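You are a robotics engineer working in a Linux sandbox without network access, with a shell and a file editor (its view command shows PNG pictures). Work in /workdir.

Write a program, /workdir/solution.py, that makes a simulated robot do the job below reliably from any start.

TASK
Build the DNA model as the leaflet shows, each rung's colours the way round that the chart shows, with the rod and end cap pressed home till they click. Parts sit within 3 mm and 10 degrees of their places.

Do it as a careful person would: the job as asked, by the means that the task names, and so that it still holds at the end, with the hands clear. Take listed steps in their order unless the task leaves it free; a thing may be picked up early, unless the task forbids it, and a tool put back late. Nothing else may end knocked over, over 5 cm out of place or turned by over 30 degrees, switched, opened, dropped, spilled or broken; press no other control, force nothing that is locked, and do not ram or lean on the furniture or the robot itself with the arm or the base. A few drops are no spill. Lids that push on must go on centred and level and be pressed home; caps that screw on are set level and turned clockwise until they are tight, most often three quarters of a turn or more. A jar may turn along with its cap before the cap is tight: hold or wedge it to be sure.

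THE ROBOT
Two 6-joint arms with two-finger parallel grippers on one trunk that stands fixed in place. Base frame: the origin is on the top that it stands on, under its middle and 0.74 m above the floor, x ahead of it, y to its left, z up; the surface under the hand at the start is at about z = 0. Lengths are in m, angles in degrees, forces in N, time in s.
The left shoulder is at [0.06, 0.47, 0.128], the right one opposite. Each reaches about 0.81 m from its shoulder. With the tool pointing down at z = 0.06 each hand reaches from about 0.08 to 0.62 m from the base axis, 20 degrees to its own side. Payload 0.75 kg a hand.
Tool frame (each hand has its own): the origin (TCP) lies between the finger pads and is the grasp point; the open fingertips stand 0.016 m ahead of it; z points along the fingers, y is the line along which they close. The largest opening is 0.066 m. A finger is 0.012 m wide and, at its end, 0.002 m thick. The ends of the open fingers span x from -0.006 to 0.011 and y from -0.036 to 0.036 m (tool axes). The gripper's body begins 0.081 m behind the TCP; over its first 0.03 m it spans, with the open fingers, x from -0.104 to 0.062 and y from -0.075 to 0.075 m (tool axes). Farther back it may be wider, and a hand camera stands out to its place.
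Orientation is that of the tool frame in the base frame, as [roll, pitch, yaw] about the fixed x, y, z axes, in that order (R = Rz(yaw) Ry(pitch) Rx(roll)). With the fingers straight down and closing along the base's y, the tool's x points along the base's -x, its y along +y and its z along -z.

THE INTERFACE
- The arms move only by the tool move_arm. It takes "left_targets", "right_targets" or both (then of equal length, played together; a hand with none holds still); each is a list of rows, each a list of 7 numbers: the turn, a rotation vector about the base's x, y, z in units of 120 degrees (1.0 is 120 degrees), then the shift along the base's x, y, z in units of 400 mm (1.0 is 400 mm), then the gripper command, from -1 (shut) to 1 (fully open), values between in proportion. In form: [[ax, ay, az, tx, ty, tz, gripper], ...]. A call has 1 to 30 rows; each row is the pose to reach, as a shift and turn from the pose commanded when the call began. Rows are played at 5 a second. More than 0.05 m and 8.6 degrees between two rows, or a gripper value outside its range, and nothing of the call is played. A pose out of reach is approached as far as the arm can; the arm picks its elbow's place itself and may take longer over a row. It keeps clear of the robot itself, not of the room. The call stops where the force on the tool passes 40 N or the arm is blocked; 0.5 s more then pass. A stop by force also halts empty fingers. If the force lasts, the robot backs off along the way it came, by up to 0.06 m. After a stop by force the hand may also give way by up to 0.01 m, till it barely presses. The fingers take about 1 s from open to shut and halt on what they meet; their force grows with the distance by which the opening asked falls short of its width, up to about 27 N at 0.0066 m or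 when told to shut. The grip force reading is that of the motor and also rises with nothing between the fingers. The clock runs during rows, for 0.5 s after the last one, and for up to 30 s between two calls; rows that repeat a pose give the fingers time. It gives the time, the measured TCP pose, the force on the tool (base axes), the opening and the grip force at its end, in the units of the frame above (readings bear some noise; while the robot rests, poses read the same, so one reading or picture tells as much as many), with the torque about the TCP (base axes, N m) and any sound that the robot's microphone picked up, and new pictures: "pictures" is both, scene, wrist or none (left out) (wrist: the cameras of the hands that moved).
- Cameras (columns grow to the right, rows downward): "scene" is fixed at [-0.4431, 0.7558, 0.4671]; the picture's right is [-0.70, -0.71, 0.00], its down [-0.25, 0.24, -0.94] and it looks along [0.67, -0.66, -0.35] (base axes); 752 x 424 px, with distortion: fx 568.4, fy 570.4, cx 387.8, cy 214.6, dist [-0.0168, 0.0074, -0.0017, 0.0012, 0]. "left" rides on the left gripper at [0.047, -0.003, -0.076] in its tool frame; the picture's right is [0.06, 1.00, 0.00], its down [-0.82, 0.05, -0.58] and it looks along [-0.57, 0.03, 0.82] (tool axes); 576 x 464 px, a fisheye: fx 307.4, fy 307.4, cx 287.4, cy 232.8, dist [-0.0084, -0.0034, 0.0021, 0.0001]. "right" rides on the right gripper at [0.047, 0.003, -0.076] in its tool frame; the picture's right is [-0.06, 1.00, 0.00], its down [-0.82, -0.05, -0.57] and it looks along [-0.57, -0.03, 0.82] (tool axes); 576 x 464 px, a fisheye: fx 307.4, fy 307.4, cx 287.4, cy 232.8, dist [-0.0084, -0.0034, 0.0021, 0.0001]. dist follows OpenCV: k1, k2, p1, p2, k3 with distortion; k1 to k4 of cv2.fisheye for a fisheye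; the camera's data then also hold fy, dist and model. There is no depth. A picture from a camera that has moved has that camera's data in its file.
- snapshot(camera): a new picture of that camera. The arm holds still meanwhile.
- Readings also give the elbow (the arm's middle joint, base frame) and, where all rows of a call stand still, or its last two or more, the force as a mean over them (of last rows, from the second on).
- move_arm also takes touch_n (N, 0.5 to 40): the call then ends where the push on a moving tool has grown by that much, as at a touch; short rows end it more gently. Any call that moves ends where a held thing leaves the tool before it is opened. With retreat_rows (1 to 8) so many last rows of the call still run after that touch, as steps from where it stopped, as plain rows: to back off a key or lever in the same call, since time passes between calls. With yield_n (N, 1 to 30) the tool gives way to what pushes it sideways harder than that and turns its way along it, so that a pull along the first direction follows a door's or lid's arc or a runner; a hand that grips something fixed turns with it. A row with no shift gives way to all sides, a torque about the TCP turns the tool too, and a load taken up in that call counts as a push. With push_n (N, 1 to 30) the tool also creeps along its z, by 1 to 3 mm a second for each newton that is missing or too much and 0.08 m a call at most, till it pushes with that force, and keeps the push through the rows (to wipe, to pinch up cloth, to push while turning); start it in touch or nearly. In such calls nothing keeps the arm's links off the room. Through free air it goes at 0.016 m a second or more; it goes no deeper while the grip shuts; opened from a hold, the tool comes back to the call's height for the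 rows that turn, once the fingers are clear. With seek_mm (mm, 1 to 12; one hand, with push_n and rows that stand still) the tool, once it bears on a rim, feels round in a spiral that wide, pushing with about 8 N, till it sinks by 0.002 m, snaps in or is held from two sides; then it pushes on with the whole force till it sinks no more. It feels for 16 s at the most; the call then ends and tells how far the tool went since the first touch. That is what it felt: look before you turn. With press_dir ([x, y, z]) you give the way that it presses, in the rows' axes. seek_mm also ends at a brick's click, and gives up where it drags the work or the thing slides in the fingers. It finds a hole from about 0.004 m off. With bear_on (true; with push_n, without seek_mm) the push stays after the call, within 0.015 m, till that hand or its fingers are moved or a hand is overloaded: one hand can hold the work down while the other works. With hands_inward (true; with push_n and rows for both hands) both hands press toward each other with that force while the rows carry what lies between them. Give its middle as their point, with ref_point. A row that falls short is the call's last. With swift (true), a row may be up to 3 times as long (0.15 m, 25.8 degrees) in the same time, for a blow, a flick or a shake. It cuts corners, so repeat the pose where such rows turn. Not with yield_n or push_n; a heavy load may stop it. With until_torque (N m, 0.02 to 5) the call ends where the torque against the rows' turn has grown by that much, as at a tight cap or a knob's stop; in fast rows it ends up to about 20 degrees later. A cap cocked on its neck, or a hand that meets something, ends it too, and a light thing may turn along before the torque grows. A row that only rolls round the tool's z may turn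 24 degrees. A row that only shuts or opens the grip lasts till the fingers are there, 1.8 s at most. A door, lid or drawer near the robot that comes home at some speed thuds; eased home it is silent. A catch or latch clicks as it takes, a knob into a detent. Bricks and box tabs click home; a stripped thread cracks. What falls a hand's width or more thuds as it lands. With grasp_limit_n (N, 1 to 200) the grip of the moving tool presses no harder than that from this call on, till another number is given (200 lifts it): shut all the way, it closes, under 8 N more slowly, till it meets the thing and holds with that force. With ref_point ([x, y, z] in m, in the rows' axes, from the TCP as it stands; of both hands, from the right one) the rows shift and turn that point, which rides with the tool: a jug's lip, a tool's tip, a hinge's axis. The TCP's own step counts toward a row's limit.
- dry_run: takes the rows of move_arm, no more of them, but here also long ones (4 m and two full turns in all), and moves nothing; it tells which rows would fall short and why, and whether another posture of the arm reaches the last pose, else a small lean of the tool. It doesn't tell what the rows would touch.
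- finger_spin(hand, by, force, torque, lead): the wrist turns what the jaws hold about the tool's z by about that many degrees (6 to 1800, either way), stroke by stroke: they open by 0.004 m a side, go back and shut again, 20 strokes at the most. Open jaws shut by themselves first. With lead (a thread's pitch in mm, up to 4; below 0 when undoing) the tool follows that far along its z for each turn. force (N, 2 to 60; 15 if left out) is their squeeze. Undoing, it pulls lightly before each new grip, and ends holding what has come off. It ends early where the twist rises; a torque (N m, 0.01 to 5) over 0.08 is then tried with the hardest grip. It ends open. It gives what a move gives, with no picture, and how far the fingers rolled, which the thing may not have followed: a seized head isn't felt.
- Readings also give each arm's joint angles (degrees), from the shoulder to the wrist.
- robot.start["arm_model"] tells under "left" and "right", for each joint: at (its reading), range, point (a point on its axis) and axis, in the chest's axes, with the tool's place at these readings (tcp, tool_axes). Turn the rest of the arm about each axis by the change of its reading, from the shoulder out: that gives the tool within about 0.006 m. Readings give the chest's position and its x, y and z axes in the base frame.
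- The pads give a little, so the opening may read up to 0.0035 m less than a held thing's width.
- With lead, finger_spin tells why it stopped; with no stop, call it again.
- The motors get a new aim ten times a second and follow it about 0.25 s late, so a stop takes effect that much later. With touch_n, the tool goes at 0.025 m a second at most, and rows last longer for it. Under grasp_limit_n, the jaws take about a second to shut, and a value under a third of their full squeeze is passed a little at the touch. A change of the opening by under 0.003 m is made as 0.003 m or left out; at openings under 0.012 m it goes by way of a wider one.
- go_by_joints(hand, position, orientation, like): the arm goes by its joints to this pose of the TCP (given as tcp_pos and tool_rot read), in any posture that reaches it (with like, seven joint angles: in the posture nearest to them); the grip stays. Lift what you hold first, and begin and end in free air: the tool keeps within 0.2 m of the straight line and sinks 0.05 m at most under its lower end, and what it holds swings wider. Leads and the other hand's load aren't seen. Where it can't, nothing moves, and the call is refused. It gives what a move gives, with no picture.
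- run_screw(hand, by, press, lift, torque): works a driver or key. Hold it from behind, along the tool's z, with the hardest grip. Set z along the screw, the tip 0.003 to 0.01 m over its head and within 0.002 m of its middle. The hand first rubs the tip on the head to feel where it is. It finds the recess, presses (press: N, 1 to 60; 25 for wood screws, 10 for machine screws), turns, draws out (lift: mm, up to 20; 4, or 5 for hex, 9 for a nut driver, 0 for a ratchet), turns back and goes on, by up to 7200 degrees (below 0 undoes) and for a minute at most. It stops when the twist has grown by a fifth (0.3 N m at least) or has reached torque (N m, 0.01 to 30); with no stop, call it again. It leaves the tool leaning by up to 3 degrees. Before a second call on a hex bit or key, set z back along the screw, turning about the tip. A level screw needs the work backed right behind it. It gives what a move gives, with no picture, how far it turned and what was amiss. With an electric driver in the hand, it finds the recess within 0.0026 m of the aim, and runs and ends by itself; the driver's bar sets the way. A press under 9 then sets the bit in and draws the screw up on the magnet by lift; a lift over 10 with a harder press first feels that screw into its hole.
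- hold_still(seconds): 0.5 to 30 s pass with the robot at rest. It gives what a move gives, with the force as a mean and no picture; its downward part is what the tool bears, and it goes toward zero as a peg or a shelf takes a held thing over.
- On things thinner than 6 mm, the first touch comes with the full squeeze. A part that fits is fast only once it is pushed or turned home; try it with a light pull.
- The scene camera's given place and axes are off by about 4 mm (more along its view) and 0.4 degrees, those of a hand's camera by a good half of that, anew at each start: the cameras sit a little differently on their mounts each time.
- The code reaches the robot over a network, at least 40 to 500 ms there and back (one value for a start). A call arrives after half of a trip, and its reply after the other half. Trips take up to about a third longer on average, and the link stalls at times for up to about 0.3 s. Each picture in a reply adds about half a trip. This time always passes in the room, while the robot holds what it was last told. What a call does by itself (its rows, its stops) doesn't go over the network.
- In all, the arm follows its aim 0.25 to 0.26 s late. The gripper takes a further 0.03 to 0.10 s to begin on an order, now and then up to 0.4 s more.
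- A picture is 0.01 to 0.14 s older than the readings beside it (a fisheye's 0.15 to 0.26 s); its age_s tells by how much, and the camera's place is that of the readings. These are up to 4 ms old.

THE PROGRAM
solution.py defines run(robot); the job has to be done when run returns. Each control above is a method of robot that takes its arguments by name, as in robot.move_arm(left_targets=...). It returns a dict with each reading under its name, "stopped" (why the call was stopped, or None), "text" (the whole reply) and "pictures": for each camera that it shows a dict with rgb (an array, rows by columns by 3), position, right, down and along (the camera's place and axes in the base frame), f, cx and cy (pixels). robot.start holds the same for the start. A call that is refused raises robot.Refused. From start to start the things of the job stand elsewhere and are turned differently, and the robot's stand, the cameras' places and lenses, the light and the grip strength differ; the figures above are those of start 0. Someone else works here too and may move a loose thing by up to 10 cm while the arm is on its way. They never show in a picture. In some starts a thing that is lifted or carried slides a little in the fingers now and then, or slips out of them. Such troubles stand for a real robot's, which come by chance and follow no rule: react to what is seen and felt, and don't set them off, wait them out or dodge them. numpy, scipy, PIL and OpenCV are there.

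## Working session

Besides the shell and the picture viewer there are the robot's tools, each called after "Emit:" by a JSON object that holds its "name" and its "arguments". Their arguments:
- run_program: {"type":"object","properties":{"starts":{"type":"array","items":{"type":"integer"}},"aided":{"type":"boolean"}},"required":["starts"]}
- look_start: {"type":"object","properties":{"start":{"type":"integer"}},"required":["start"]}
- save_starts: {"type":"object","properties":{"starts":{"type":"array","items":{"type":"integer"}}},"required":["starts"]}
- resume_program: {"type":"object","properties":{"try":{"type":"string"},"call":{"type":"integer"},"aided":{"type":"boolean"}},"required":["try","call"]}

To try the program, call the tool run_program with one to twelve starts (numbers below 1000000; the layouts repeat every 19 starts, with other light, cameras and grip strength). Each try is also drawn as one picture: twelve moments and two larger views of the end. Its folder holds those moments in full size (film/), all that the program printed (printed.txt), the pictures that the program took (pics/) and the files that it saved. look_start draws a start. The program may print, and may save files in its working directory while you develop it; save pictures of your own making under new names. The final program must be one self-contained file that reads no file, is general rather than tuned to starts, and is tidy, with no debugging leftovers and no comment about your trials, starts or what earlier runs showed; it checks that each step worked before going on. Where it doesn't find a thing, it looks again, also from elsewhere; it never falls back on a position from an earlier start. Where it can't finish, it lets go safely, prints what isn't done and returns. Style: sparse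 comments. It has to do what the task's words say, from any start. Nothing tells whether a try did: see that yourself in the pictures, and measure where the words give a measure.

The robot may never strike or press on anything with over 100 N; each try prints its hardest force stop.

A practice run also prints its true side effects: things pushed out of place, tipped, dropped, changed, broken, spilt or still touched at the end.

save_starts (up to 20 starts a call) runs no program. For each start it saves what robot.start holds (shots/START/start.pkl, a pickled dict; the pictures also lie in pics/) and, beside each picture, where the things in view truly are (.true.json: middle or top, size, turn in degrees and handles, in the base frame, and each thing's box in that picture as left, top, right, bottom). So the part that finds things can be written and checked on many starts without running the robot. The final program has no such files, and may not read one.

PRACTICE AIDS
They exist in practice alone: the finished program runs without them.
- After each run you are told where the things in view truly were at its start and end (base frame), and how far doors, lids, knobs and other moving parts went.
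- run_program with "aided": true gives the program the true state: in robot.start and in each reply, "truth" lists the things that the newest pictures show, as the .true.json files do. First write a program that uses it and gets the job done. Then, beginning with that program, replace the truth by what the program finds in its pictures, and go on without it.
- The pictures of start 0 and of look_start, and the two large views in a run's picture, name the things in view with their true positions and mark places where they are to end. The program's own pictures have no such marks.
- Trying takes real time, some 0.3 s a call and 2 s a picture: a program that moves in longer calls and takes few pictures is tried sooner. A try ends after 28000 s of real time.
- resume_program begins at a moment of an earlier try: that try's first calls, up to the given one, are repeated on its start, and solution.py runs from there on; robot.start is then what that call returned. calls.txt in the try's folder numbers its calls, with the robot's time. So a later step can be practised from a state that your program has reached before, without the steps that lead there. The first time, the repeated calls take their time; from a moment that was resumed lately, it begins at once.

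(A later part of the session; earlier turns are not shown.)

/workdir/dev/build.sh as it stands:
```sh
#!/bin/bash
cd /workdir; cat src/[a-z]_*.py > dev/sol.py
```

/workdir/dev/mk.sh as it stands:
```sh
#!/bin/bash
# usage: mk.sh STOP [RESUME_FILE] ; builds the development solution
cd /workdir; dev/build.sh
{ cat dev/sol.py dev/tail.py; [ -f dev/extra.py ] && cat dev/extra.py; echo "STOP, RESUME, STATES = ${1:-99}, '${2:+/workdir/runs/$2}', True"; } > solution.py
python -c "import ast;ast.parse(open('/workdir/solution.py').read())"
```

```bash
cd /workdir; grep -v "SINK\|THERE\|^TRUE\| top \|press\|locate\|ways" runs/039_start38/log.txt | cut -c1-170 | head -70
```

```text
STEP 14 red after call 597 t 1038
  TROUBLE red it is not in sight
   new red [0.208 0.135 0.   ] True
   moved red [0.209 0.139 0.   ] True
  SEARCH [('cap', 0.09, 0.32), ('red', 0.21, 0.14)]
   627 fit red share 0.00 0 [0. 0. 0. 0. 0. 0.]
   glide left 19 [ 0.8  0.6 -1.5] 0.41 [ 0.7 -0.3  2.7] [-0.27  0.58  0.33  0.13 -0.1  -0.2 ]
   moved red [0.218 0.136 0.   ] True
   631 fit red share 0.00 0 [0. 0. 0. 0. 0. 0.]
   moved red [0.207 0.127 0.   ] True
   633 fit red share 0.00 0 [0. 0. 0. 0. 0. 0.]
   moved red [0.212 0.134 0.   ] True
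   635 fit red share 0.00 0 [0. 0. 0. 0. 0. 0.]
   settle red 2 88 [0.2069 0.1329 0.0153] 0.62 0 [120  89   0  61]
      joint [0.2072 0.1329 0.0155] 89
  plan red ends 15 merit 12
  move red left (180, 90, (-27, 5, 7.2)) [0.206 0.142 0.015] [0.218 0.098 0.011] False
   glide left 200 [0.1 0.3 0.2] 0.52 [-0.4  1.1 -2.9] [-0.15 -0.52 -0.33 -0.12  0.1   0.01]
   glide left 41 [ 0.8 -0.6  1. ] 0.57 [-0.1 -0.2  1.6] [-0.26  0.61  0.16 -0.06  0.06  0.2 ]
   639 fit red share 0.00 0 [0. 0. 0. 0. 0. 0.]
   MARKS red [np.float64(0.625), np.float64(0.5625)]
   glide left 43 [-0.4  0.2  0.8] 0.18 [ 0.3 -1.1  1.7] [-0.27  0.54  0.33 -0.07 -0.1   0.1 ]
   glide left 6 [ 0.2 -0.4  0.6] 0.22 [ 0.5 -1.1  1.2] [-0.25  0.62  0.28 -0.13 -0.04 -0.2 ]
   glide left 4 [ 0.5 -0.   0.2] 0.43 [ 1.2 -0.7  1.5] [-0.2   0.63  0.28 -0.13 -0.07 -0.2 ]
   glide left 4 [-0.1  0.2  0.5] 0.25 [-0.3 -0.8  1.5] [ 0.19  0.56  0.33 -0.06 -0.1  -0.2 ]
   opening 0.011 [-0.5  0.5  1.4 -0.2 -0.  -0.2]
   glide left 40 [ 0.3 -2.2  1.3] 0.69 [-0.4  0.4 -3.7] [ 0.24 -0.62 -0.33  0.03 -0.07 -0.2 ]
   glide left 20 [-0.9  0.3 -0.4] 0.31 [ 0.  -1.5  1.5] [ 0.23  0.71  0.33 -0.13 -0.02  0.2 ]
   glide left 16 [-0.2 -0.2  0.3] 0.38 [ 0.5 -0.2  0.9] [ 0.12  0.62  0.33 -0.1  -0.1   0.07]
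   glide left 8 [-0.4  0.3  0.2] 0.35 [ 1.3 -1.   2.7] [-0.27  0.66  0.33 -0.01 -0.1   0.16]
   glide left 6 [ 0.6  0.5 -0.1] 0.51 [1.  0.  2.5] [-0.21  0.72  0.18  0.13  0.1   0.2 ]
   glide left 60 [ 0.7 -1.1 -0. ] 0.46 [-0.6  0.5 -3. ] [ 0.25 -0.73 -0.33  0.09 -0.06 -0.2 ]
   655 fit red share 0.00 0 [0. 0. 0. 0. 0. 0.]
   glide left 40 [ 0.3 -0.9 -0.4] 0.51 [ 0.4  0.8 -2.8] [-0.11 -0.7  -0.33  0.03  0.02 -0.2 ]
   glide left 41 [-0.6  0.4  0.5] 0.22 [ 0.  -1.1  3.2] [ 0.19  0.48  0.33  0.04 -0.1   0.01]
   659 fit red share 0.00 0 [0. 0. 0. 0. 0. 0.]
   661 fit red share 0.00 0 [0. 0. 0. 0. 0. 0.]
   663 fit red share 0.00 0 [0. 0. 0. 0. 0. 0.]
   settle red 0 1 [0.2141 0.0998 0.0086] 0.7 0 [  0  80 116  40]
      joint [0.215  0.0986 0.0092] 3
  plan red ends 15 merit 3
  move red left (191, 90, (0, 0, 12.5)) [0.215 0.099 0.   ] [0.244 0.096 0.   ] False
   glide left 79 [ 0.   1.7 -2.1] 0.35 [ 0.7 -1.   1.4] [ 0.27  0.69  0.33 -0.13 -0.1   0.2 ]
   666 fit red share 0.72 143 [-0.1  0.6 -0.   0.   0.  -0.2]
   MARKS red [np.float64(0.875), np.float64(0.9375)]
   glide left 47 [ 0.2 -0.4  1. ] 0.32 [-0.3 -1.2  1.4] [ 0.23  0.67  0.29 -0.04 -0.06  0.2 ]
   glide left 6 [-0.7 -0.2 -0.4] 0.12 [ 0.6 -0.9  1.5] [-0.27  0.69  0.33  0.13 -0.1  -0.01]
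   glide left 5 [-0.1  0.3  0.5] 0.23 [ 1.  -0.7  1.9] [-0.24  0.64  0.33  0.08 -0.1  -0.2 ]
   glide left 3 [0.1 0.4 0.1] 0.28 [ 0.6 -0.1  1.6] [-0.23  0.66  0.33  0.12 -0.1  -0.2 ]
   opening 0.0266 [-0.4 -0.4  0.5 -0.2 -0.1  0.3]
   glide left 140 [ 1.  -2.7  3.3] 0.12 [ 0.5  0.  -3.1] [-0.06 -0.52 -0.33 -0.13  0.1   0.2 ]
   glide left 63 [ 0.6  0.2 -0.5] 0.39 [-0.1 -0.9  1.6] [ 0.27  0.67  0.33 -0.13 -0.1  -0.  ]
   glide left 16 [-1.  -0.6  0.4] 0.43 [ 0.1 -1.2  1.7] [ 0.22  0.68  0.33 -0.13 -0.1   0.2 ]
   glide left 8 [-0.6 -0.4 -0.3] 0.12 [ 0.4 -0.3  1.6] [-0.27  0.71  0.29 -0.04 -0.07  0.12]
   glide left 6 [-0.1 -0.4 -0.1] 0.14 [ 0.5 -0.2  6.9] [-0.27  0.71  0.27  0.13 -0.05 -0.2 ]
   glide left 60 [ 1.3 -1.8  2. ] 0.36 [-0.3 -0.1 -3. ] [-0.02 -0.68 -0.33  0.12  0.1  -0.04]
  plan red ends 15 merit 12
  move red left (184, 48, (0, 0, 12.5)) [0.244 0.096 0.   ] [ 0.127 -0.015  0.222] True
   682 fit red share 0.74 123 [-0.   0.9 -0.2  0.  -0.   0.2]
   MARKS red [np.float64(0.9375), np.float64(0.9375)]
   glide left 44 [1.4 0.1 0.5] 0.1 [ 0.  -0.5  2.1] [-0.22  0.65  0.24 -0.03 -0.05  0.09]
   glide left 6 [-0.  -0.4  0.2] 0.31 [-1.8  2.   1.4] [-0.27  0.63 -0.33 -0.06 -0.1   0.19]
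   glide left 5 [ 0.4 -0.3  0.3] 0.12 [-0.7  2.5  1.5] [-0.25  0.66 -0.33 -0.13 -0.06  0.16]
   glide left 4 [ 0.8 -0.2  1.1] 0.23 [-2.8  3.5  1.8] [-0.21  0.63 -0.33 -0.13 -0.03  0.2 ]
   opening 0.027 [ 0.8  0.1  0.8 -0.4 -0.1  0.2]
   glide left 120 [ 0.8  0.  -0.1] 0.52 [ 0.   1.  -3.5] [-0.19 -0.62 -0.27  0.13 -0.06 -0.2 ]
   glide left 41 [ 0.3  0.3 -4.2] 0.44 [-2.2 -6.5  3. ] [-0.27 -0.67  0.33  0.13 -0.1  -0.2 ]
   692 fit red share 0.85 121 [ 0.8  0.4 -0.2 -0.6 -0.7  0.2]
   HOLD red True [ 1.4 -0.4  1.1 -0.6  0.5 -0.3]
   glide left 50 [-1.8 -0.4  0.3] 0.43 [-0.8 -6.   2.4] [ 0.2  -0.63  0.23 -0.13 -0.03  0.2 ]
```

```bash
cd /workdir; cp -r src bak/src_039; dev/mk.sh 99; cat dev/probe_drop.py
```

```text
def _build(self):
    self.survey(); room = self.room; robot = _J['robot']
    dice = np.random.default_rng(int(abs(self.foot.p[0]) * 1e6))
    for kind in ('plate', 'rod', 'spacer', 'cap', 'red', 'yellow', 'red', 'yellow', 'red', 'yellow', 'red', 'yellow'):
        try:
            parts = [t for t in room.of(kind) if not hasattr(t, 'gone')]
            part = parts[dice.integers(len(parts))]
            picks = Space(room, [part]).options(self.arms, kind, part.T, FITTING[kind])
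            if not picks: continue
            (arm, grip), found = max(picks.items(), key=lambda kv: max(e[0] for e in kv[1]) - kv[0][1].cost)
            part.T = max(found, key=lambda e: e[0])[1]
            if not self.inspect(arm, part, grip): continue
            self.pick(arm, part, grip)
            h = dice.uniform(.06, .26)
            p = part.p * (.7, .7, 0) + (.08, 0, h)
            goal = pose(arm.T[:3, :3], p + arm.T[:3, 3] - part.p)
            goal = Space(room, [part]).usable(arm, [goal, raised(arm.T, h), raised(arm.T, .05)])[0]
            self.travel(arm, goal)
            arm.width = OPEN; arm.held = None; room.things.remove(part)
            arm.glide(shift(*dice.normal(0, .02, 2), .02) @ arm.T, 8 * MM)
            r = robot.hold_still(seconds=2)
            print('DROP', kind, round(h, 2), goal[:3, 3].round(2))
            arm.glide(raised(arm.T, .03))
        except Trouble as e:
            print('trouble', kind, e)
    for t in room.of(*LOOSE): t.gone = 1
    seen = {}
    for arm in self.arms:
        for T in Space(room).usable(arm, [station(arm, *place) for place in SURVEY[:6]]):
            self.travel(arm, T); v = arm.look()
            show(v, self.foot, 0, 0, self.foot.T)
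            for t in robot.truth:
                if t['tilt'] > 4: seen[t['name'], tuple(t['centre'])] = t
    for t in seen.values():
        c = np.array(t['centre']); print('FALLEN', t)
        arm = self.arms[int(c[1] < 0)]
        a = np.arctan2(*(c - shoulder(arm.side))[1::-1])
        for T in Space(room).usable(arm, [hand(a + d, p * DEG, c + (0, 0, .01), False) @ shift(z=-.07) for d, p in ((0, 80), (.5, 55), (-.5, 60))])[:2]:
            try:
                self.travel(arm, T); show(arm.look(), self.foot, 0, 0, self.foot.T)
            except Trouble as e: print(e)
Job.build = _build
```

Emit:
{"name": "run_program", "arguments": {"starts": [48,49,50,51,52,53,54,56], "aided": true}}

```text
start 48: the program ran to its end; ended at 1025 s after 591 calls; force stops 0; side effects: none; picture: runs/040_start48/film.png
truly, at the start (base frame, m): model foot middle [0.185, -0.089, 0.017], turned -15.0 degrees; black spacer middle [0.256, 0.046, 0.01], turned 90.0 degrees; red and green rung middle [0.214, -0.238, 0.012], turned 163.0 degrees; red and green rung middle [0.399, 0.39, 0.012], turned -63.0 degrees; yellow and blue rung middle [0.14, 0.28, 0.012], turned 176.0 degrees; yellow and blue rung middle [0.391, 0.115, 0.012], turned -168.0 degrees; yellow and blue rung middle [0.432, -0.321, 0.012], turned 0.0 degrees; red and green rung middle [0.136, 0.116, 0.012], turned 0.0 degrees; yellow and blue rung middle [0.39, -0.143, 0.012], turned 3.0 degrees; red and green rung middle [0.37, 0.287, 0.012], turned -2.0 degrees; red and green rung middle [0.344, 0.217, 0.012], turned -3.0 degrees; yellow and blue rung middle [0.357, -0.008, 0.012], turned 110.0 degrees; yellow and blue rung middle [0.351, -0.225, 0.012], turned -2.0 degrees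; red and green rung middle [0.283, -0.323, 0.012], turned 6.0 degrees; name plate middle [0.35, -0.414, 0.043], turned -13.0 degrees; centre rod middle [0.421, -0.431, 0.13], turned -103.0 degrees
truly, at the end (base frame, m): model foot middle [0.185, -0.089, 0.017], turned -15.0 degrees; black spacer middle [0.185, -0.089, 0.04], turned 129.0 degrees; red and green rung middle [0.185, -0.089, 0.057], turned -15.0 degrees; red and green rung middle [0.185, -0.089, 0.233], turned 20.0 degrees; yellow and blue rung middle [0.185, -0.09, 0.105], turned -88.0 degrees; yellow and blue rung middle [0.185, -0.089, 0.201], turned 128.0 degrees; yellow and blue rung middle [0.185, -0.089, 0.217], turned -16.0 degrees; red and green rung middle [0.185, -0.089, 0.073], turned -159.0 degrees; yellow and blue rung middle [0.185, -0.09, 0.153], turned -160.0 degrees; red and green rung middle [0.185, -0.09, 0.169], turned 57.0 degrees; red and green rung middle [0.185, -0.089, 0.185], turned 93.0 degrees; yellow and blue rung middle [0.185, -0.089, 0.121], turned -52.0 degrees; yellow and blue rung middle [0.185, -0.09, 0.089], turned 56.0 degrees; red and green rung middle [0.185, -0.089, 0.137], turned 164.0 degrees; name plate middle [0.172, -0.133, 0.028], turned -15.0 degrees; end cap middle [0.185, -0.089, 0.254], turned 101.0 degrees
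16 steps;

start 49: the program ran to its end; ended at 1297 s after 673 calls; force stops 0; side effects: none; picture: runs/040_start49/film.png
truly, at the start (base frame, m): model foot middle [0.44, -0.051, 0.017], turned -84.0 degrees; black spacer middle [0.255, 0.352, 0.01], turned -116.0 degrees; red and green rung middle [0.244, -0.268, 0.012], turned -163.0 degrees; red and green rung middle [0.143, 0.295, 0.012], turned 118.0 degrees; yellow and blue rung middle [0.222, -0.04, 0.012], turned 27.0 degrees; yellow and blue rung middle [0.448, 0.11, 0.012], turned -8.0 degrees; yellow and blue rung middle [0.431, -0.32, 0.012], turned 4.0 degrees; red and green rung middle [0.227, 0.086, 0.012], turned -105.0 degrees; yellow and blue rung middle [0.416, -0.182, 0.012], turned 179.0 degrees; red and green rung middle [0.434, 0.432, 0.012], turned -65.0 degrees; red and green rung middle [0.302, 0.237, 0.012], turned -22.0 degrees; yellow and blue rung middle [0.278, -0.174, 0.012], turned 13.0 degrees; yellow and blue rung middle [0.429, -0.247, 0.012], turned -1.0 degrees; red and green rung middle [0.274, -0.422, 0.012], turned -77.0 degrees; name plate middle [0.386, -0.43, 0.043], turned 15.0 degrees; centre rod middle [0.456, -0.411, 0.13], turned -75.0 degrees
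truly, at the end (base frame, m): model foot middle [0.44, -0.051, 0.017], turned -84.0 degrees; black spacer middle [0.44, -0.051, 0.04], turned -120.0 degrees; red and green rung middle [0.44, -0.051, 0.073], turned 132.0 degrees; red and green rung middle [0.44, -0.051, 0.185], turned 23.0 degrees; yellow and blue rung middle [0.44, -0.051, 0.089], turned -12.0 degrees; yellow and blue rung middle [0.44, -0.051, 0.121], turned -120.0 degrees; yellow and blue rung middle [0.44, -0.051, 0.217], turned -84.0 degrees; red and green rung middle [0.44, -0.051, 0.057], turned -85.0 degrees; yellow and blue rung middle [0.44, -0.051, 0.105], turned -156.0 degrees; red and green rung middle [0.44, -0.051, 0.233], turned -49.0 degrees; red and green rung middle [0.44, -0.051, 0.169], turned -13.0 degrees; yellow and blue rung middle [0.44, -0.051, 0.153], turned 131.0 degrees; yellow and blue rung middle [0.44, -0.051, 0.201], turned 59.0 degrees; red and green rung middle [0.44, -0.051, 0.137], turned 95.0 degrees; name plate middle [0.394, -0.055, 0.028], turned 95.0 degrees; end cap middle [0.44, -0.051, 0.254], turned 26.0 degrees
16 steps;

start 50: the program ran to its end; ended at 1219 s after 735 calls; force stops 0; side effects: none; picture: runs/040_start50/film.png
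truly, at the start (base frame, m): model foot middle [0.228, -0.04, 0.017], turned 0.0 degrees; black spacer middle [0.248, 0.165, 0.01], turned -174.0 degrees; red and green rung middle [0.252, -0.252, 0.012], turned 176.0 degrees; red and green rung middle [0.468, 0.357, 0.012], turned -125.0 degrees; yellow and blue rung middle [0.158, 0.109, 0.012], turned 75.0 degrees; yellow and blue rung middle [0.318, 0.087, 0.012], turned -164.0 degrees; yellow and blue rung middle [0.387, -0.085, 0.012], turned -170.0 degrees; red and green rung middle [0.222, 0.366, 0.012], turned -161.0 degrees; yellow and blue rung middle [0.358, -0.168, 0.012], turned 169.0 degrees; red and green rung middle [0.229, 0.273, 0.012], turned 4.0 degrees; red and green rung middle [0.443, 0.225, 0.012], turned 9.0 degrees; yellow and blue rung middle [0.203, -0.156, 0.012], turned -3.0 degrees; yellow and blue rung middle [0.436, -0.306, 0.012], turned -38.0 degrees; red and green rung middle [0.126, -0.301, 0.012], turned -124.0 degrees; name plate middle [0.405, -0.419, 0.043], turned 1.0 degrees; centre rod middle [0.478, -0.418, 0.13], turned -89.0 degrees
truly, at the end (base frame, m): model foot middle [0.228, -0.04, 0.017], turned 0.0 degrees; black spacer middle [0.228, -0.04, 0.04], turned 145.0 degrees; red and green rung middle [0.228, -0.041, 0.057], turned 1.0 degrees; red and green rung middle [0.228, -0.04, 0.233], turned 36.0 degrees; yellow and blue rung middle [0.228, -0.041, 0.089], turned 73.0 degrees; yellow and blue rung middle [0.228, -0.041, 0.105], turned -71.0 degrees; yellow and blue rung middle [0.228, -0.04, 0.153], turned -144.0 degrees; red and green rung middle [0.228, -0.04, 0.185], turned 108.0 degrees; yellow and blue rung middle [0.228, -0.04, 0.201], turned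 145.0 degrees; red and green rung middle [0.228, -0.04, 0.073], turned -143.0 degrees; red and green rung middle [0.228, -0.04, 0.169], turned 72.0 degrees; yellow and blue rung middle [0.228, -0.041, 0.121], turned -36.0 degrees; yellow and blue rung middle [0.228, -0.04, 0.217], turned 1.0 degrees; red and green rung middle [0.228, -0.041, 0.137], turned -180.0 degrees; name plate middle [0.229, -0.086, 0.028], turned 0.0 degrees; end cap middle [0.228, -0.04, 0.254], turned 36.0 degrees
16 steps; ['297:red:stopped in row 4 (left hand): the held thing left the tool; the comman', '383:yellow:stopped in row 5 (right hand): the held thing left the tool; the comma', '639:red:it is not in sight']

start 51: the program ran to its end; ended at 923 s after 560 calls; force stops 0; side effects: none; picture: runs/040_start51/film.png
truly, at the start (base frame, m): model foot middle [0.248, -0.016, 0.017], turned 107.0 degrees; black spacer middle [0.311, 0.298, 0.01], turned 0.0 degrees; red and green rung middle [0.278, -0.243, 0.012], turned -179.0 degrees; red and green rung middle [0.403, 0.318, 0.012], turned 158.0 degrees; yellow and blue rung middle [0.172, 0.217, 0.012], turned -14.0 degrees; yellow and blue rung middle [0.445, -0.041, 0.012], turned 9.0 degrees; yellow and blue rung middle [0.437, -0.317, 0.012], turned 1.0 degrees; red and green rung middle [0.351, 0.155, 0.012], turned 106.0 degrees; yellow and blue rung middle [0.432, -0.139, 0.012], turned -176.0 degrees; red and green rung middle [0.197, 0.351, 0.012], turned -72.0 degrees; red and green rung middle [0.459, 0.122, 0.012], turned -126.0 degrees; yellow and blue rung middle [0.258, -0.161, 0.012], turned 159.0 degrees; yellow and blue rung middle [0.42, -0.234, 0.012], turned 22.0 degrees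; red and green rung middle [0.199, -0.389, 0.012], turned 93.0 degrees; name plate middle [0.397, -0.406, 0.043], turned -4.0 degrees; centre rod middle [0.47, -0.411, 0.13], turned -94.0 degrees
truly, at the end (base frame, m): model foot middle [0.249, -0.016, 0.017], turned 107.0 degrees; black spacer middle [0.249, -0.016, 0.04], turned -109.0 degrees; red and green rung middle [0.249, -0.016, 0.073], turned -37.0 degrees; red and green rung middle [0.249, -0.016, 0.233], turned 143.0 degrees; yellow and blue rung middle [0.248, -0.016, 0.105], turned 35.0 degrees; yellow and blue rung middle [0.249, -0.016, 0.201], turned -109.0 degrees; yellow and blue rung middle [0.249, -0.016, 0.217], turned 107.0 degrees; red and green rung middle [0.249, -0.016, 0.057], turned 107.0 degrees; yellow and blue rung middle [0.249, -0.016, 0.153], turned -37.0 degrees; red and green rung middle [0.249, -0.016, 0.169], turned 179.0 degrees; red and green rung middle [0.249, -0.016, 0.137], turned -73.0 degrees; yellow and blue rung middle [0.249, -0.016, 0.089], turned 179.0 degrees; yellow and blue rung middle [0.249, -0.016, 0.121], turned 71.0 degrees; red and green rung middle [0.249, -0.016, 0.185], turned -145.0 degrees; name plate middle [0.293, -0.003, 0.028], turned 107.0 degrees; end cap middle [0.249, -0.016, 0.254], turned 15.0 degrees
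16 steps;

start 52: the program ran to its end; ended at 991 s after 603 calls; force stops 0; side effects: none; picture: runs/040_start52/film.png
truly, at the start (base frame, m): model foot middle [0.234, 0.02, 0.017], turned -90.0 degrees; black spacer middle [0.259, 0.504, 0.01], turned -61.0 degrees; red and green rung middle [0.244, -0.258, 0.012], turned 106.0 degrees; red and green rung middle [0.374, 0.315, 0.012], turned 1.0 degrees; yellow and blue rung middle [0.142, 0.249, 0.012], turned -23.0 degrees; yellow and blue rung middle [0.366, 0.168, 0.012], turned -174.0 degrees; yellow and blue rung middle [0.363, -0.295, 0.012], turned 1.0 degrees; red and green rung middle [0.199, 0.154, 0.012], turned -171.0 degrees; yellow and blue rung middle [0.366, -0.069, 0.012], turned -65.0 degrees; red and green rung middle [0.224, 0.374, 0.012], turned 85.0 degrees; red and green rung middle [0.3, 0.244, 0.012], turned 6.0 degrees; yellow and blue rung middle [0.199, -0.119, 0.012], turned -22.0 degrees; yellow and blue rung middle [0.382, -0.193, 0.012], turned -19.0 degrees; red and green rung middle [0.098, -0.307, 0.012], turned -70.0 degrees; name plate middle [0.304, -0.395, 0.043], turned 1.0 degrees; centre rod middle [0.377, -0.393, 0.13], turned -89.0 degrees
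truly, at the end (base frame, m): model foot middle [0.234, 0.02, 0.017], turned -90.0 degrees; black spacer middle [0.234, 0.02, 0.04], turned 54.0 degrees; red and green rung middle [0.234, 0.02, 0.233], turned -55.0 degrees; red and green rung middle [0.235, 0.02, 0.185], turned 18.0 degrees; yellow and blue rung middle [0.234, 0.02, 0.121], turned -126.0 degrees; yellow and blue rung middle [0.234, 0.02, 0.105], turned -162.0 degrees; yellow and blue rung middle [0.234, 0.02, 0.201], turned 54.0 degrees; red and green rung middle [0.234, 0.02, 0.057], turned -90.0 degrees; yellow and blue rung middle [0.234, 0.02, 0.217], turned -90.0 degrees; red and green rung middle [0.234, 0.02, 0.169], turned -18.0 degrees; red and green rung middle [0.234, 0.02, 0.137], turned 90.0 degrees; yellow and blue rung middle [0.234, 0.02, 0.089], turned -18.0 degrees; yellow and blue rung middle [0.234, 0.02, 0.153], turned 126.0 degrees; red and green rung middle [0.234, 0.02, 0.073], turned 126.0 degrees; name plate middle [0.189, 0.021, 0.028], turned -90.0 degrees; end cap middle [0.234, 0.02, 0.254], turned 177.0 degrees
16 steps;

start 53: the program ran to its end; ended at 1181 s after 608 calls; force stops 0; side effects: none; picture: runs/040_start53/film.png
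truly, at the start (base frame, m): model foot middle [0.173, 0.015, 0.017], turned -111.0 degrees; black spacer middle [0.131, 0.354, 0.01], turned 152.0 degrees; red and green rung middle [0.04, -0.18, 0.012], turned 160.0 degrees; red and green rung middle [0.426, 0.403, 0.012], turned -74.0 degrees; yellow and blue rung middle [0.347, 0.019, 0.012], turned -162.0 degrees; yellow and blue rung middle [0.274, 0.198, 0.012], turned -67.0 degrees; yellow and blue rung middle [0.399, -0.293, 0.012], turned -7.0 degrees; red and green rung middle [0.394, 0.265, 0.012], turned 157.0 degrees; yellow and blue rung middle [0.382, -0.107, 0.012], turned 17.0 degrees; red and green rung middle [0.04, 0.234, 0.012], turned -142.0 degrees; red and green rung middle [0.251, 0.495, 0.012], turned 1.0 degrees; yellow and blue rung middle [0.242, -0.161, 0.012], turned -162.0 degrees; yellow and blue rung middle [0.392, -0.215, 0.012], turned -2.0 degrees; red and green rung middle [0.175, -0.344, 0.012], turned -92.0 degrees; name plate middle [0.322, -0.385, 0.043], turned -7.0 degrees; centre rod middle [0.394, -0.394, 0.13], turned -97.0 degrees
truly, at the end (base frame, m): model foot middle [0.173, 0.014, 0.017], turned -111.0 degrees; black spacer middle [0.173, 0.014, 0.04], turned -147.0 degrees; red and green rung middle [0.173, 0.014, 0.073], turned 105.0 degrees; red and green rung middle [0.172, 0.014, 0.057], turned -111.0 degrees; yellow and blue rung middle [0.172, 0.014, 0.105], turned 176.0 degrees; yellow and blue rung middle [0.173, 0.014, 0.121], turned -148.0 degrees; yellow and blue rung middle [0.173, 0.014, 0.201], turned 34.0 degrees; red and green rung middle [0.173, 0.014, 0.169], turned -40.0 degrees; yellow and blue rung middle [0.173, 0.014, 0.217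], turned -110.0 degrees; red and green rung middle [0.173, 0.014, 0.233], turned -75.0 degrees; red and green rung middle [0.173, 0.014, 0.137], turned 67.0 degrees; yellow and blue rung middle [0.172, 0.014, 0.089], turned -39.0 degrees; yellow and blue rung middle [0.173, 0.014, 0.153], turned 103.0 degrees; red and green rung middle [0.173, 0.014, 0.185], turned -3.0 degrees; name plate middle [0.13, 0.03, 0.028], turned -112.0 degrees; end cap middle [0.173, 0.014, 0.254], turned -11.0 degrees
16 steps; ['506:red:it is not in sight']

start 54: the program ran to its end; ended at 1033 s after 558 calls; force stops 0; side effects: none; picture: runs/040_start54/film.png
truly, at the start (base frame, m): model foot middle [0.195, 0.036, 0.017], turned -88.0 degrees; black spacer middle [0.167, 0.207, 0.01], turned -168.0 degrees; red and green rung middle [0.257, -0.496, 0.012], turned 149.0 degrees; red and green rung middle [0.398, 0.356, 0.012], turned 29.0 degrees; yellow and blue rung middle [0.265, 0.494, 0.012], turned -180.0 degrees; yellow and blue rung middle [0.374, 0.154, 0.012], turned 152.0 degrees; yellow and blue rung middle [0.392, -0.253, 0.012], turned 26.0 degrees; red and green rung middle [0.045, 0.262, 0.012], turned 0.0 degrees; yellow and blue rung middle [0.41, 0.016, 0.012], turned -73.0 degrees; red and green rung middle [0.407, 0.461, 0.012], turned -20.0 degrees; red and green rung middle [0.404, 0.248, 0.012], turned 0.0 degrees; yellow and blue rung middle [0.221, -0.114, 0.012], turned -158.0 degrees; yellow and blue rung middle [0.359, -0.121, 0.012], turned -46.0 degrees; red and green rung middle [0.245, -0.258, 0.012], turned -145.0 degrees; name plate middle [0.301, -0.358, 0.043], turned 0.0 degrees; centre rod middle [0.374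, -0.358, 0.13], turned -90.0 degrees
truly, at the end (base frame, m): model foot middle [0.195, 0.036, 0.017], turned -88.0 degrees; black spacer middle [0.195, 0.036, 0.04], turned 57.0 degrees; red and green rung middle [0.195, 0.036, 0.233], turned -52.0 degrees; red and green rung middle [0.195, 0.036, 0.169], turned -15.0 degrees; yellow and blue rung middle [0.195, 0.035, 0.089], turned -13.0 degrees; yellow and blue rung middle [0.195, 0.035, 0.121], turned -122.0 degrees; yellow and blue rung middle [0.195, 0.036, 0.201], turned 56.0 degrees; red and green rung middle [0.195, 0.036, 0.057], turned -87.0 degrees; yellow and blue rung middle [0.195, 0.035, 0.153], turned 129.0 degrees; red and green rung middle [0.195, 0.036, 0.185], turned 20.0 degrees; red and green rung middle [0.195, 0.035, 0.137], turned 94.0 degrees; yellow and blue rung middle [0.195, 0.036, 0.105], turned -157.0 degrees; yellow and blue rung middle [0.194, 0.036, 0.217], turned -88.0 degrees; red and green rung middle [0.195, 0.036, 0.073], turned 130.0 degrees; name plate middle [0.149, 0.034, 0.028], turned -88.0 degrees; end cap middle [0.195, 0.036, 0.254], turned -5.0 degrees
16 steps;

start 56: the program ran to its end; ended at 845 s after 517 calls; force stops 0; side effects: none; picture: runs/040_start56/film.png
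truly, at the start (base frame, m): model foot middle [0.256, -0.023, 0.017], turned 107.0 degrees; black spacer middle [0.367, 0.467, 0.01], turned -45.0 degrees; red and green rung middle [0.27, -0.254, 0.012], turned -172.0 degrees; red and green rung middle [0.145, 0.168, 0.012], turned 173.0 degrees; yellow and blue rung middle [0.292, 0.202, 0.012], turned -25.0 degrees; yellow and blue rung middle [0.377, 0.365, 0.012], turned 175.0 degrees; yellow and blue rung middle [0.427, -0.306, 0.012], turned -127.0 degrees; red and green rung middle [0.279, 0.115, 0.012], turned 3.0 degrees; yellow and blue rung middle [0.42, -0.193, 0.012], turned 177.0 degrees; red and green rung middle [0.202, 0.4, 0.012], turned -145.0 degrees; red and green rung middle [0.421, 0.15, 0.012], turned 112.0 degrees; yellow and blue rung middle [0.278, -0.154, 0.012], turned 179.0 degrees; yellow and blue rung middle [0.42, -0.114, 0.012], turned -166.0 degrees; red and green rung middle [0.282, -0.35, 0.012], turned 8.0 degrees; name plate middle [0.265, -0.451, 0.043], turned -25.0 degrees; centre rod middle [0.331, -0.482, 0.13], turned -115.0 degrees
truly, at the end (base frame, m): model foot middle [0.256, -0.023, 0.017], turned 107.0 degrees; black spacer middle [0.257, -0.024, 0.04], turned -109.0 degrees; red and green rung middle [0.256, -0.023, 0.169], turned 178.0 degrees; red and green rung middle [0.256, -0.024, 0.137], turned -76.0 degrees; yellow and blue rung middle [0.256, -0.024, 0.105], turned 34.0 degrees; yellow and blue rung middle [0.256, -0.024, 0.121], turned 69.0 degrees; yellow and blue rung middle [0.256, -0.023, 0.201], turned -109.0 degrees; red and green rung middle [0.257, -0.024, 0.073], turned -38.0 degrees; yellow and blue rung middle [0.256, -0.024,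 0.153], turned -40.0 degrees; red and green rung middle [0.256, -0.023, 0.185], turned -146.0 degrees; red and green rung middle [0.256, -0.024, 0.057], turned 106.0 degrees; yellow and blue rung middle [0.256, -0.024, 0.089], turned 178.0 degrees; yellow and blue rung middle [0.256, -0.023, 0.217], turned 107.0 degrees; red and green rung middle [0.256, -0.023, 0.233], turned 143.0 degrees; name plate middle [0.301, -0.01, 0.028], turned -73.0 degrees; centre rod middle [0.256, -0.023, 0.134], turned -26.0 degrees
16 steps;
```

```bash
cd /workdir; ls; ls src dev; wc -l src/*.py; cat dev/mk.sh dev/build.sh; grep -n "#dbg" src/*.py | wc -l
```

```text
bak
dev
pics
runs
shots
solution.py
src
start0
dev:
arm1.py
ba0.py
ba1.py
base0.py
build.sh
cam.py
exp1.py
exp2.py
kfit.py
kin.py
lay.py
mk.sh
ov.py
probe.py
probe2.py
probe3.py
probe_drop.py
probe_turn.py
q.py
rec.py
shares.py
sol.py
st.py
sub.py
t_aim.py
t_cal.py
t_dyn.py
t_dyn2.py
t_dyn3.py
t_face.py
t_fall.py
t_plan.py
t_plate.py
t_settle.py
t_shape.py
t_spot.py
t_teeth.py
t_top.py
t_turn.py
t_twist.py
tail.py
util.py
vis.py

src:
a_geom.py
b_parts.py
c_vision.py
d_calib.py
e_room.py
f_arm.py
g_plan.py
h_task.py
  184 src/a_geom.py
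  171 src/b_parts.py
  327 src/c_vision.py
  141 src/d_calib.py
  167 src/e_room.py
  162 src/f_arm.py
  249 src/g_plan.py
  431 src/h_task.py
 1832 total
#!/bin/bash
# usage: mk.sh STOP [RESUME_FILE] ; builds the development solution
cd /workdir; dev/build.sh
{ cat dev/sol.py dev/tail.py; [ -f dev/extra.py ] && cat dev/extra.py; echo "STOP, RESUME, STATES = ${1:-99}, '${2:+/workdir/runs/$2}', True"; } > solution.py
python -c "import ast;ast.parse(open('/workdir/solution.py').read())"
#!/bin/bash
cd /workdir; cat src/[a-z]_*.py > dev/sol.py
37
```

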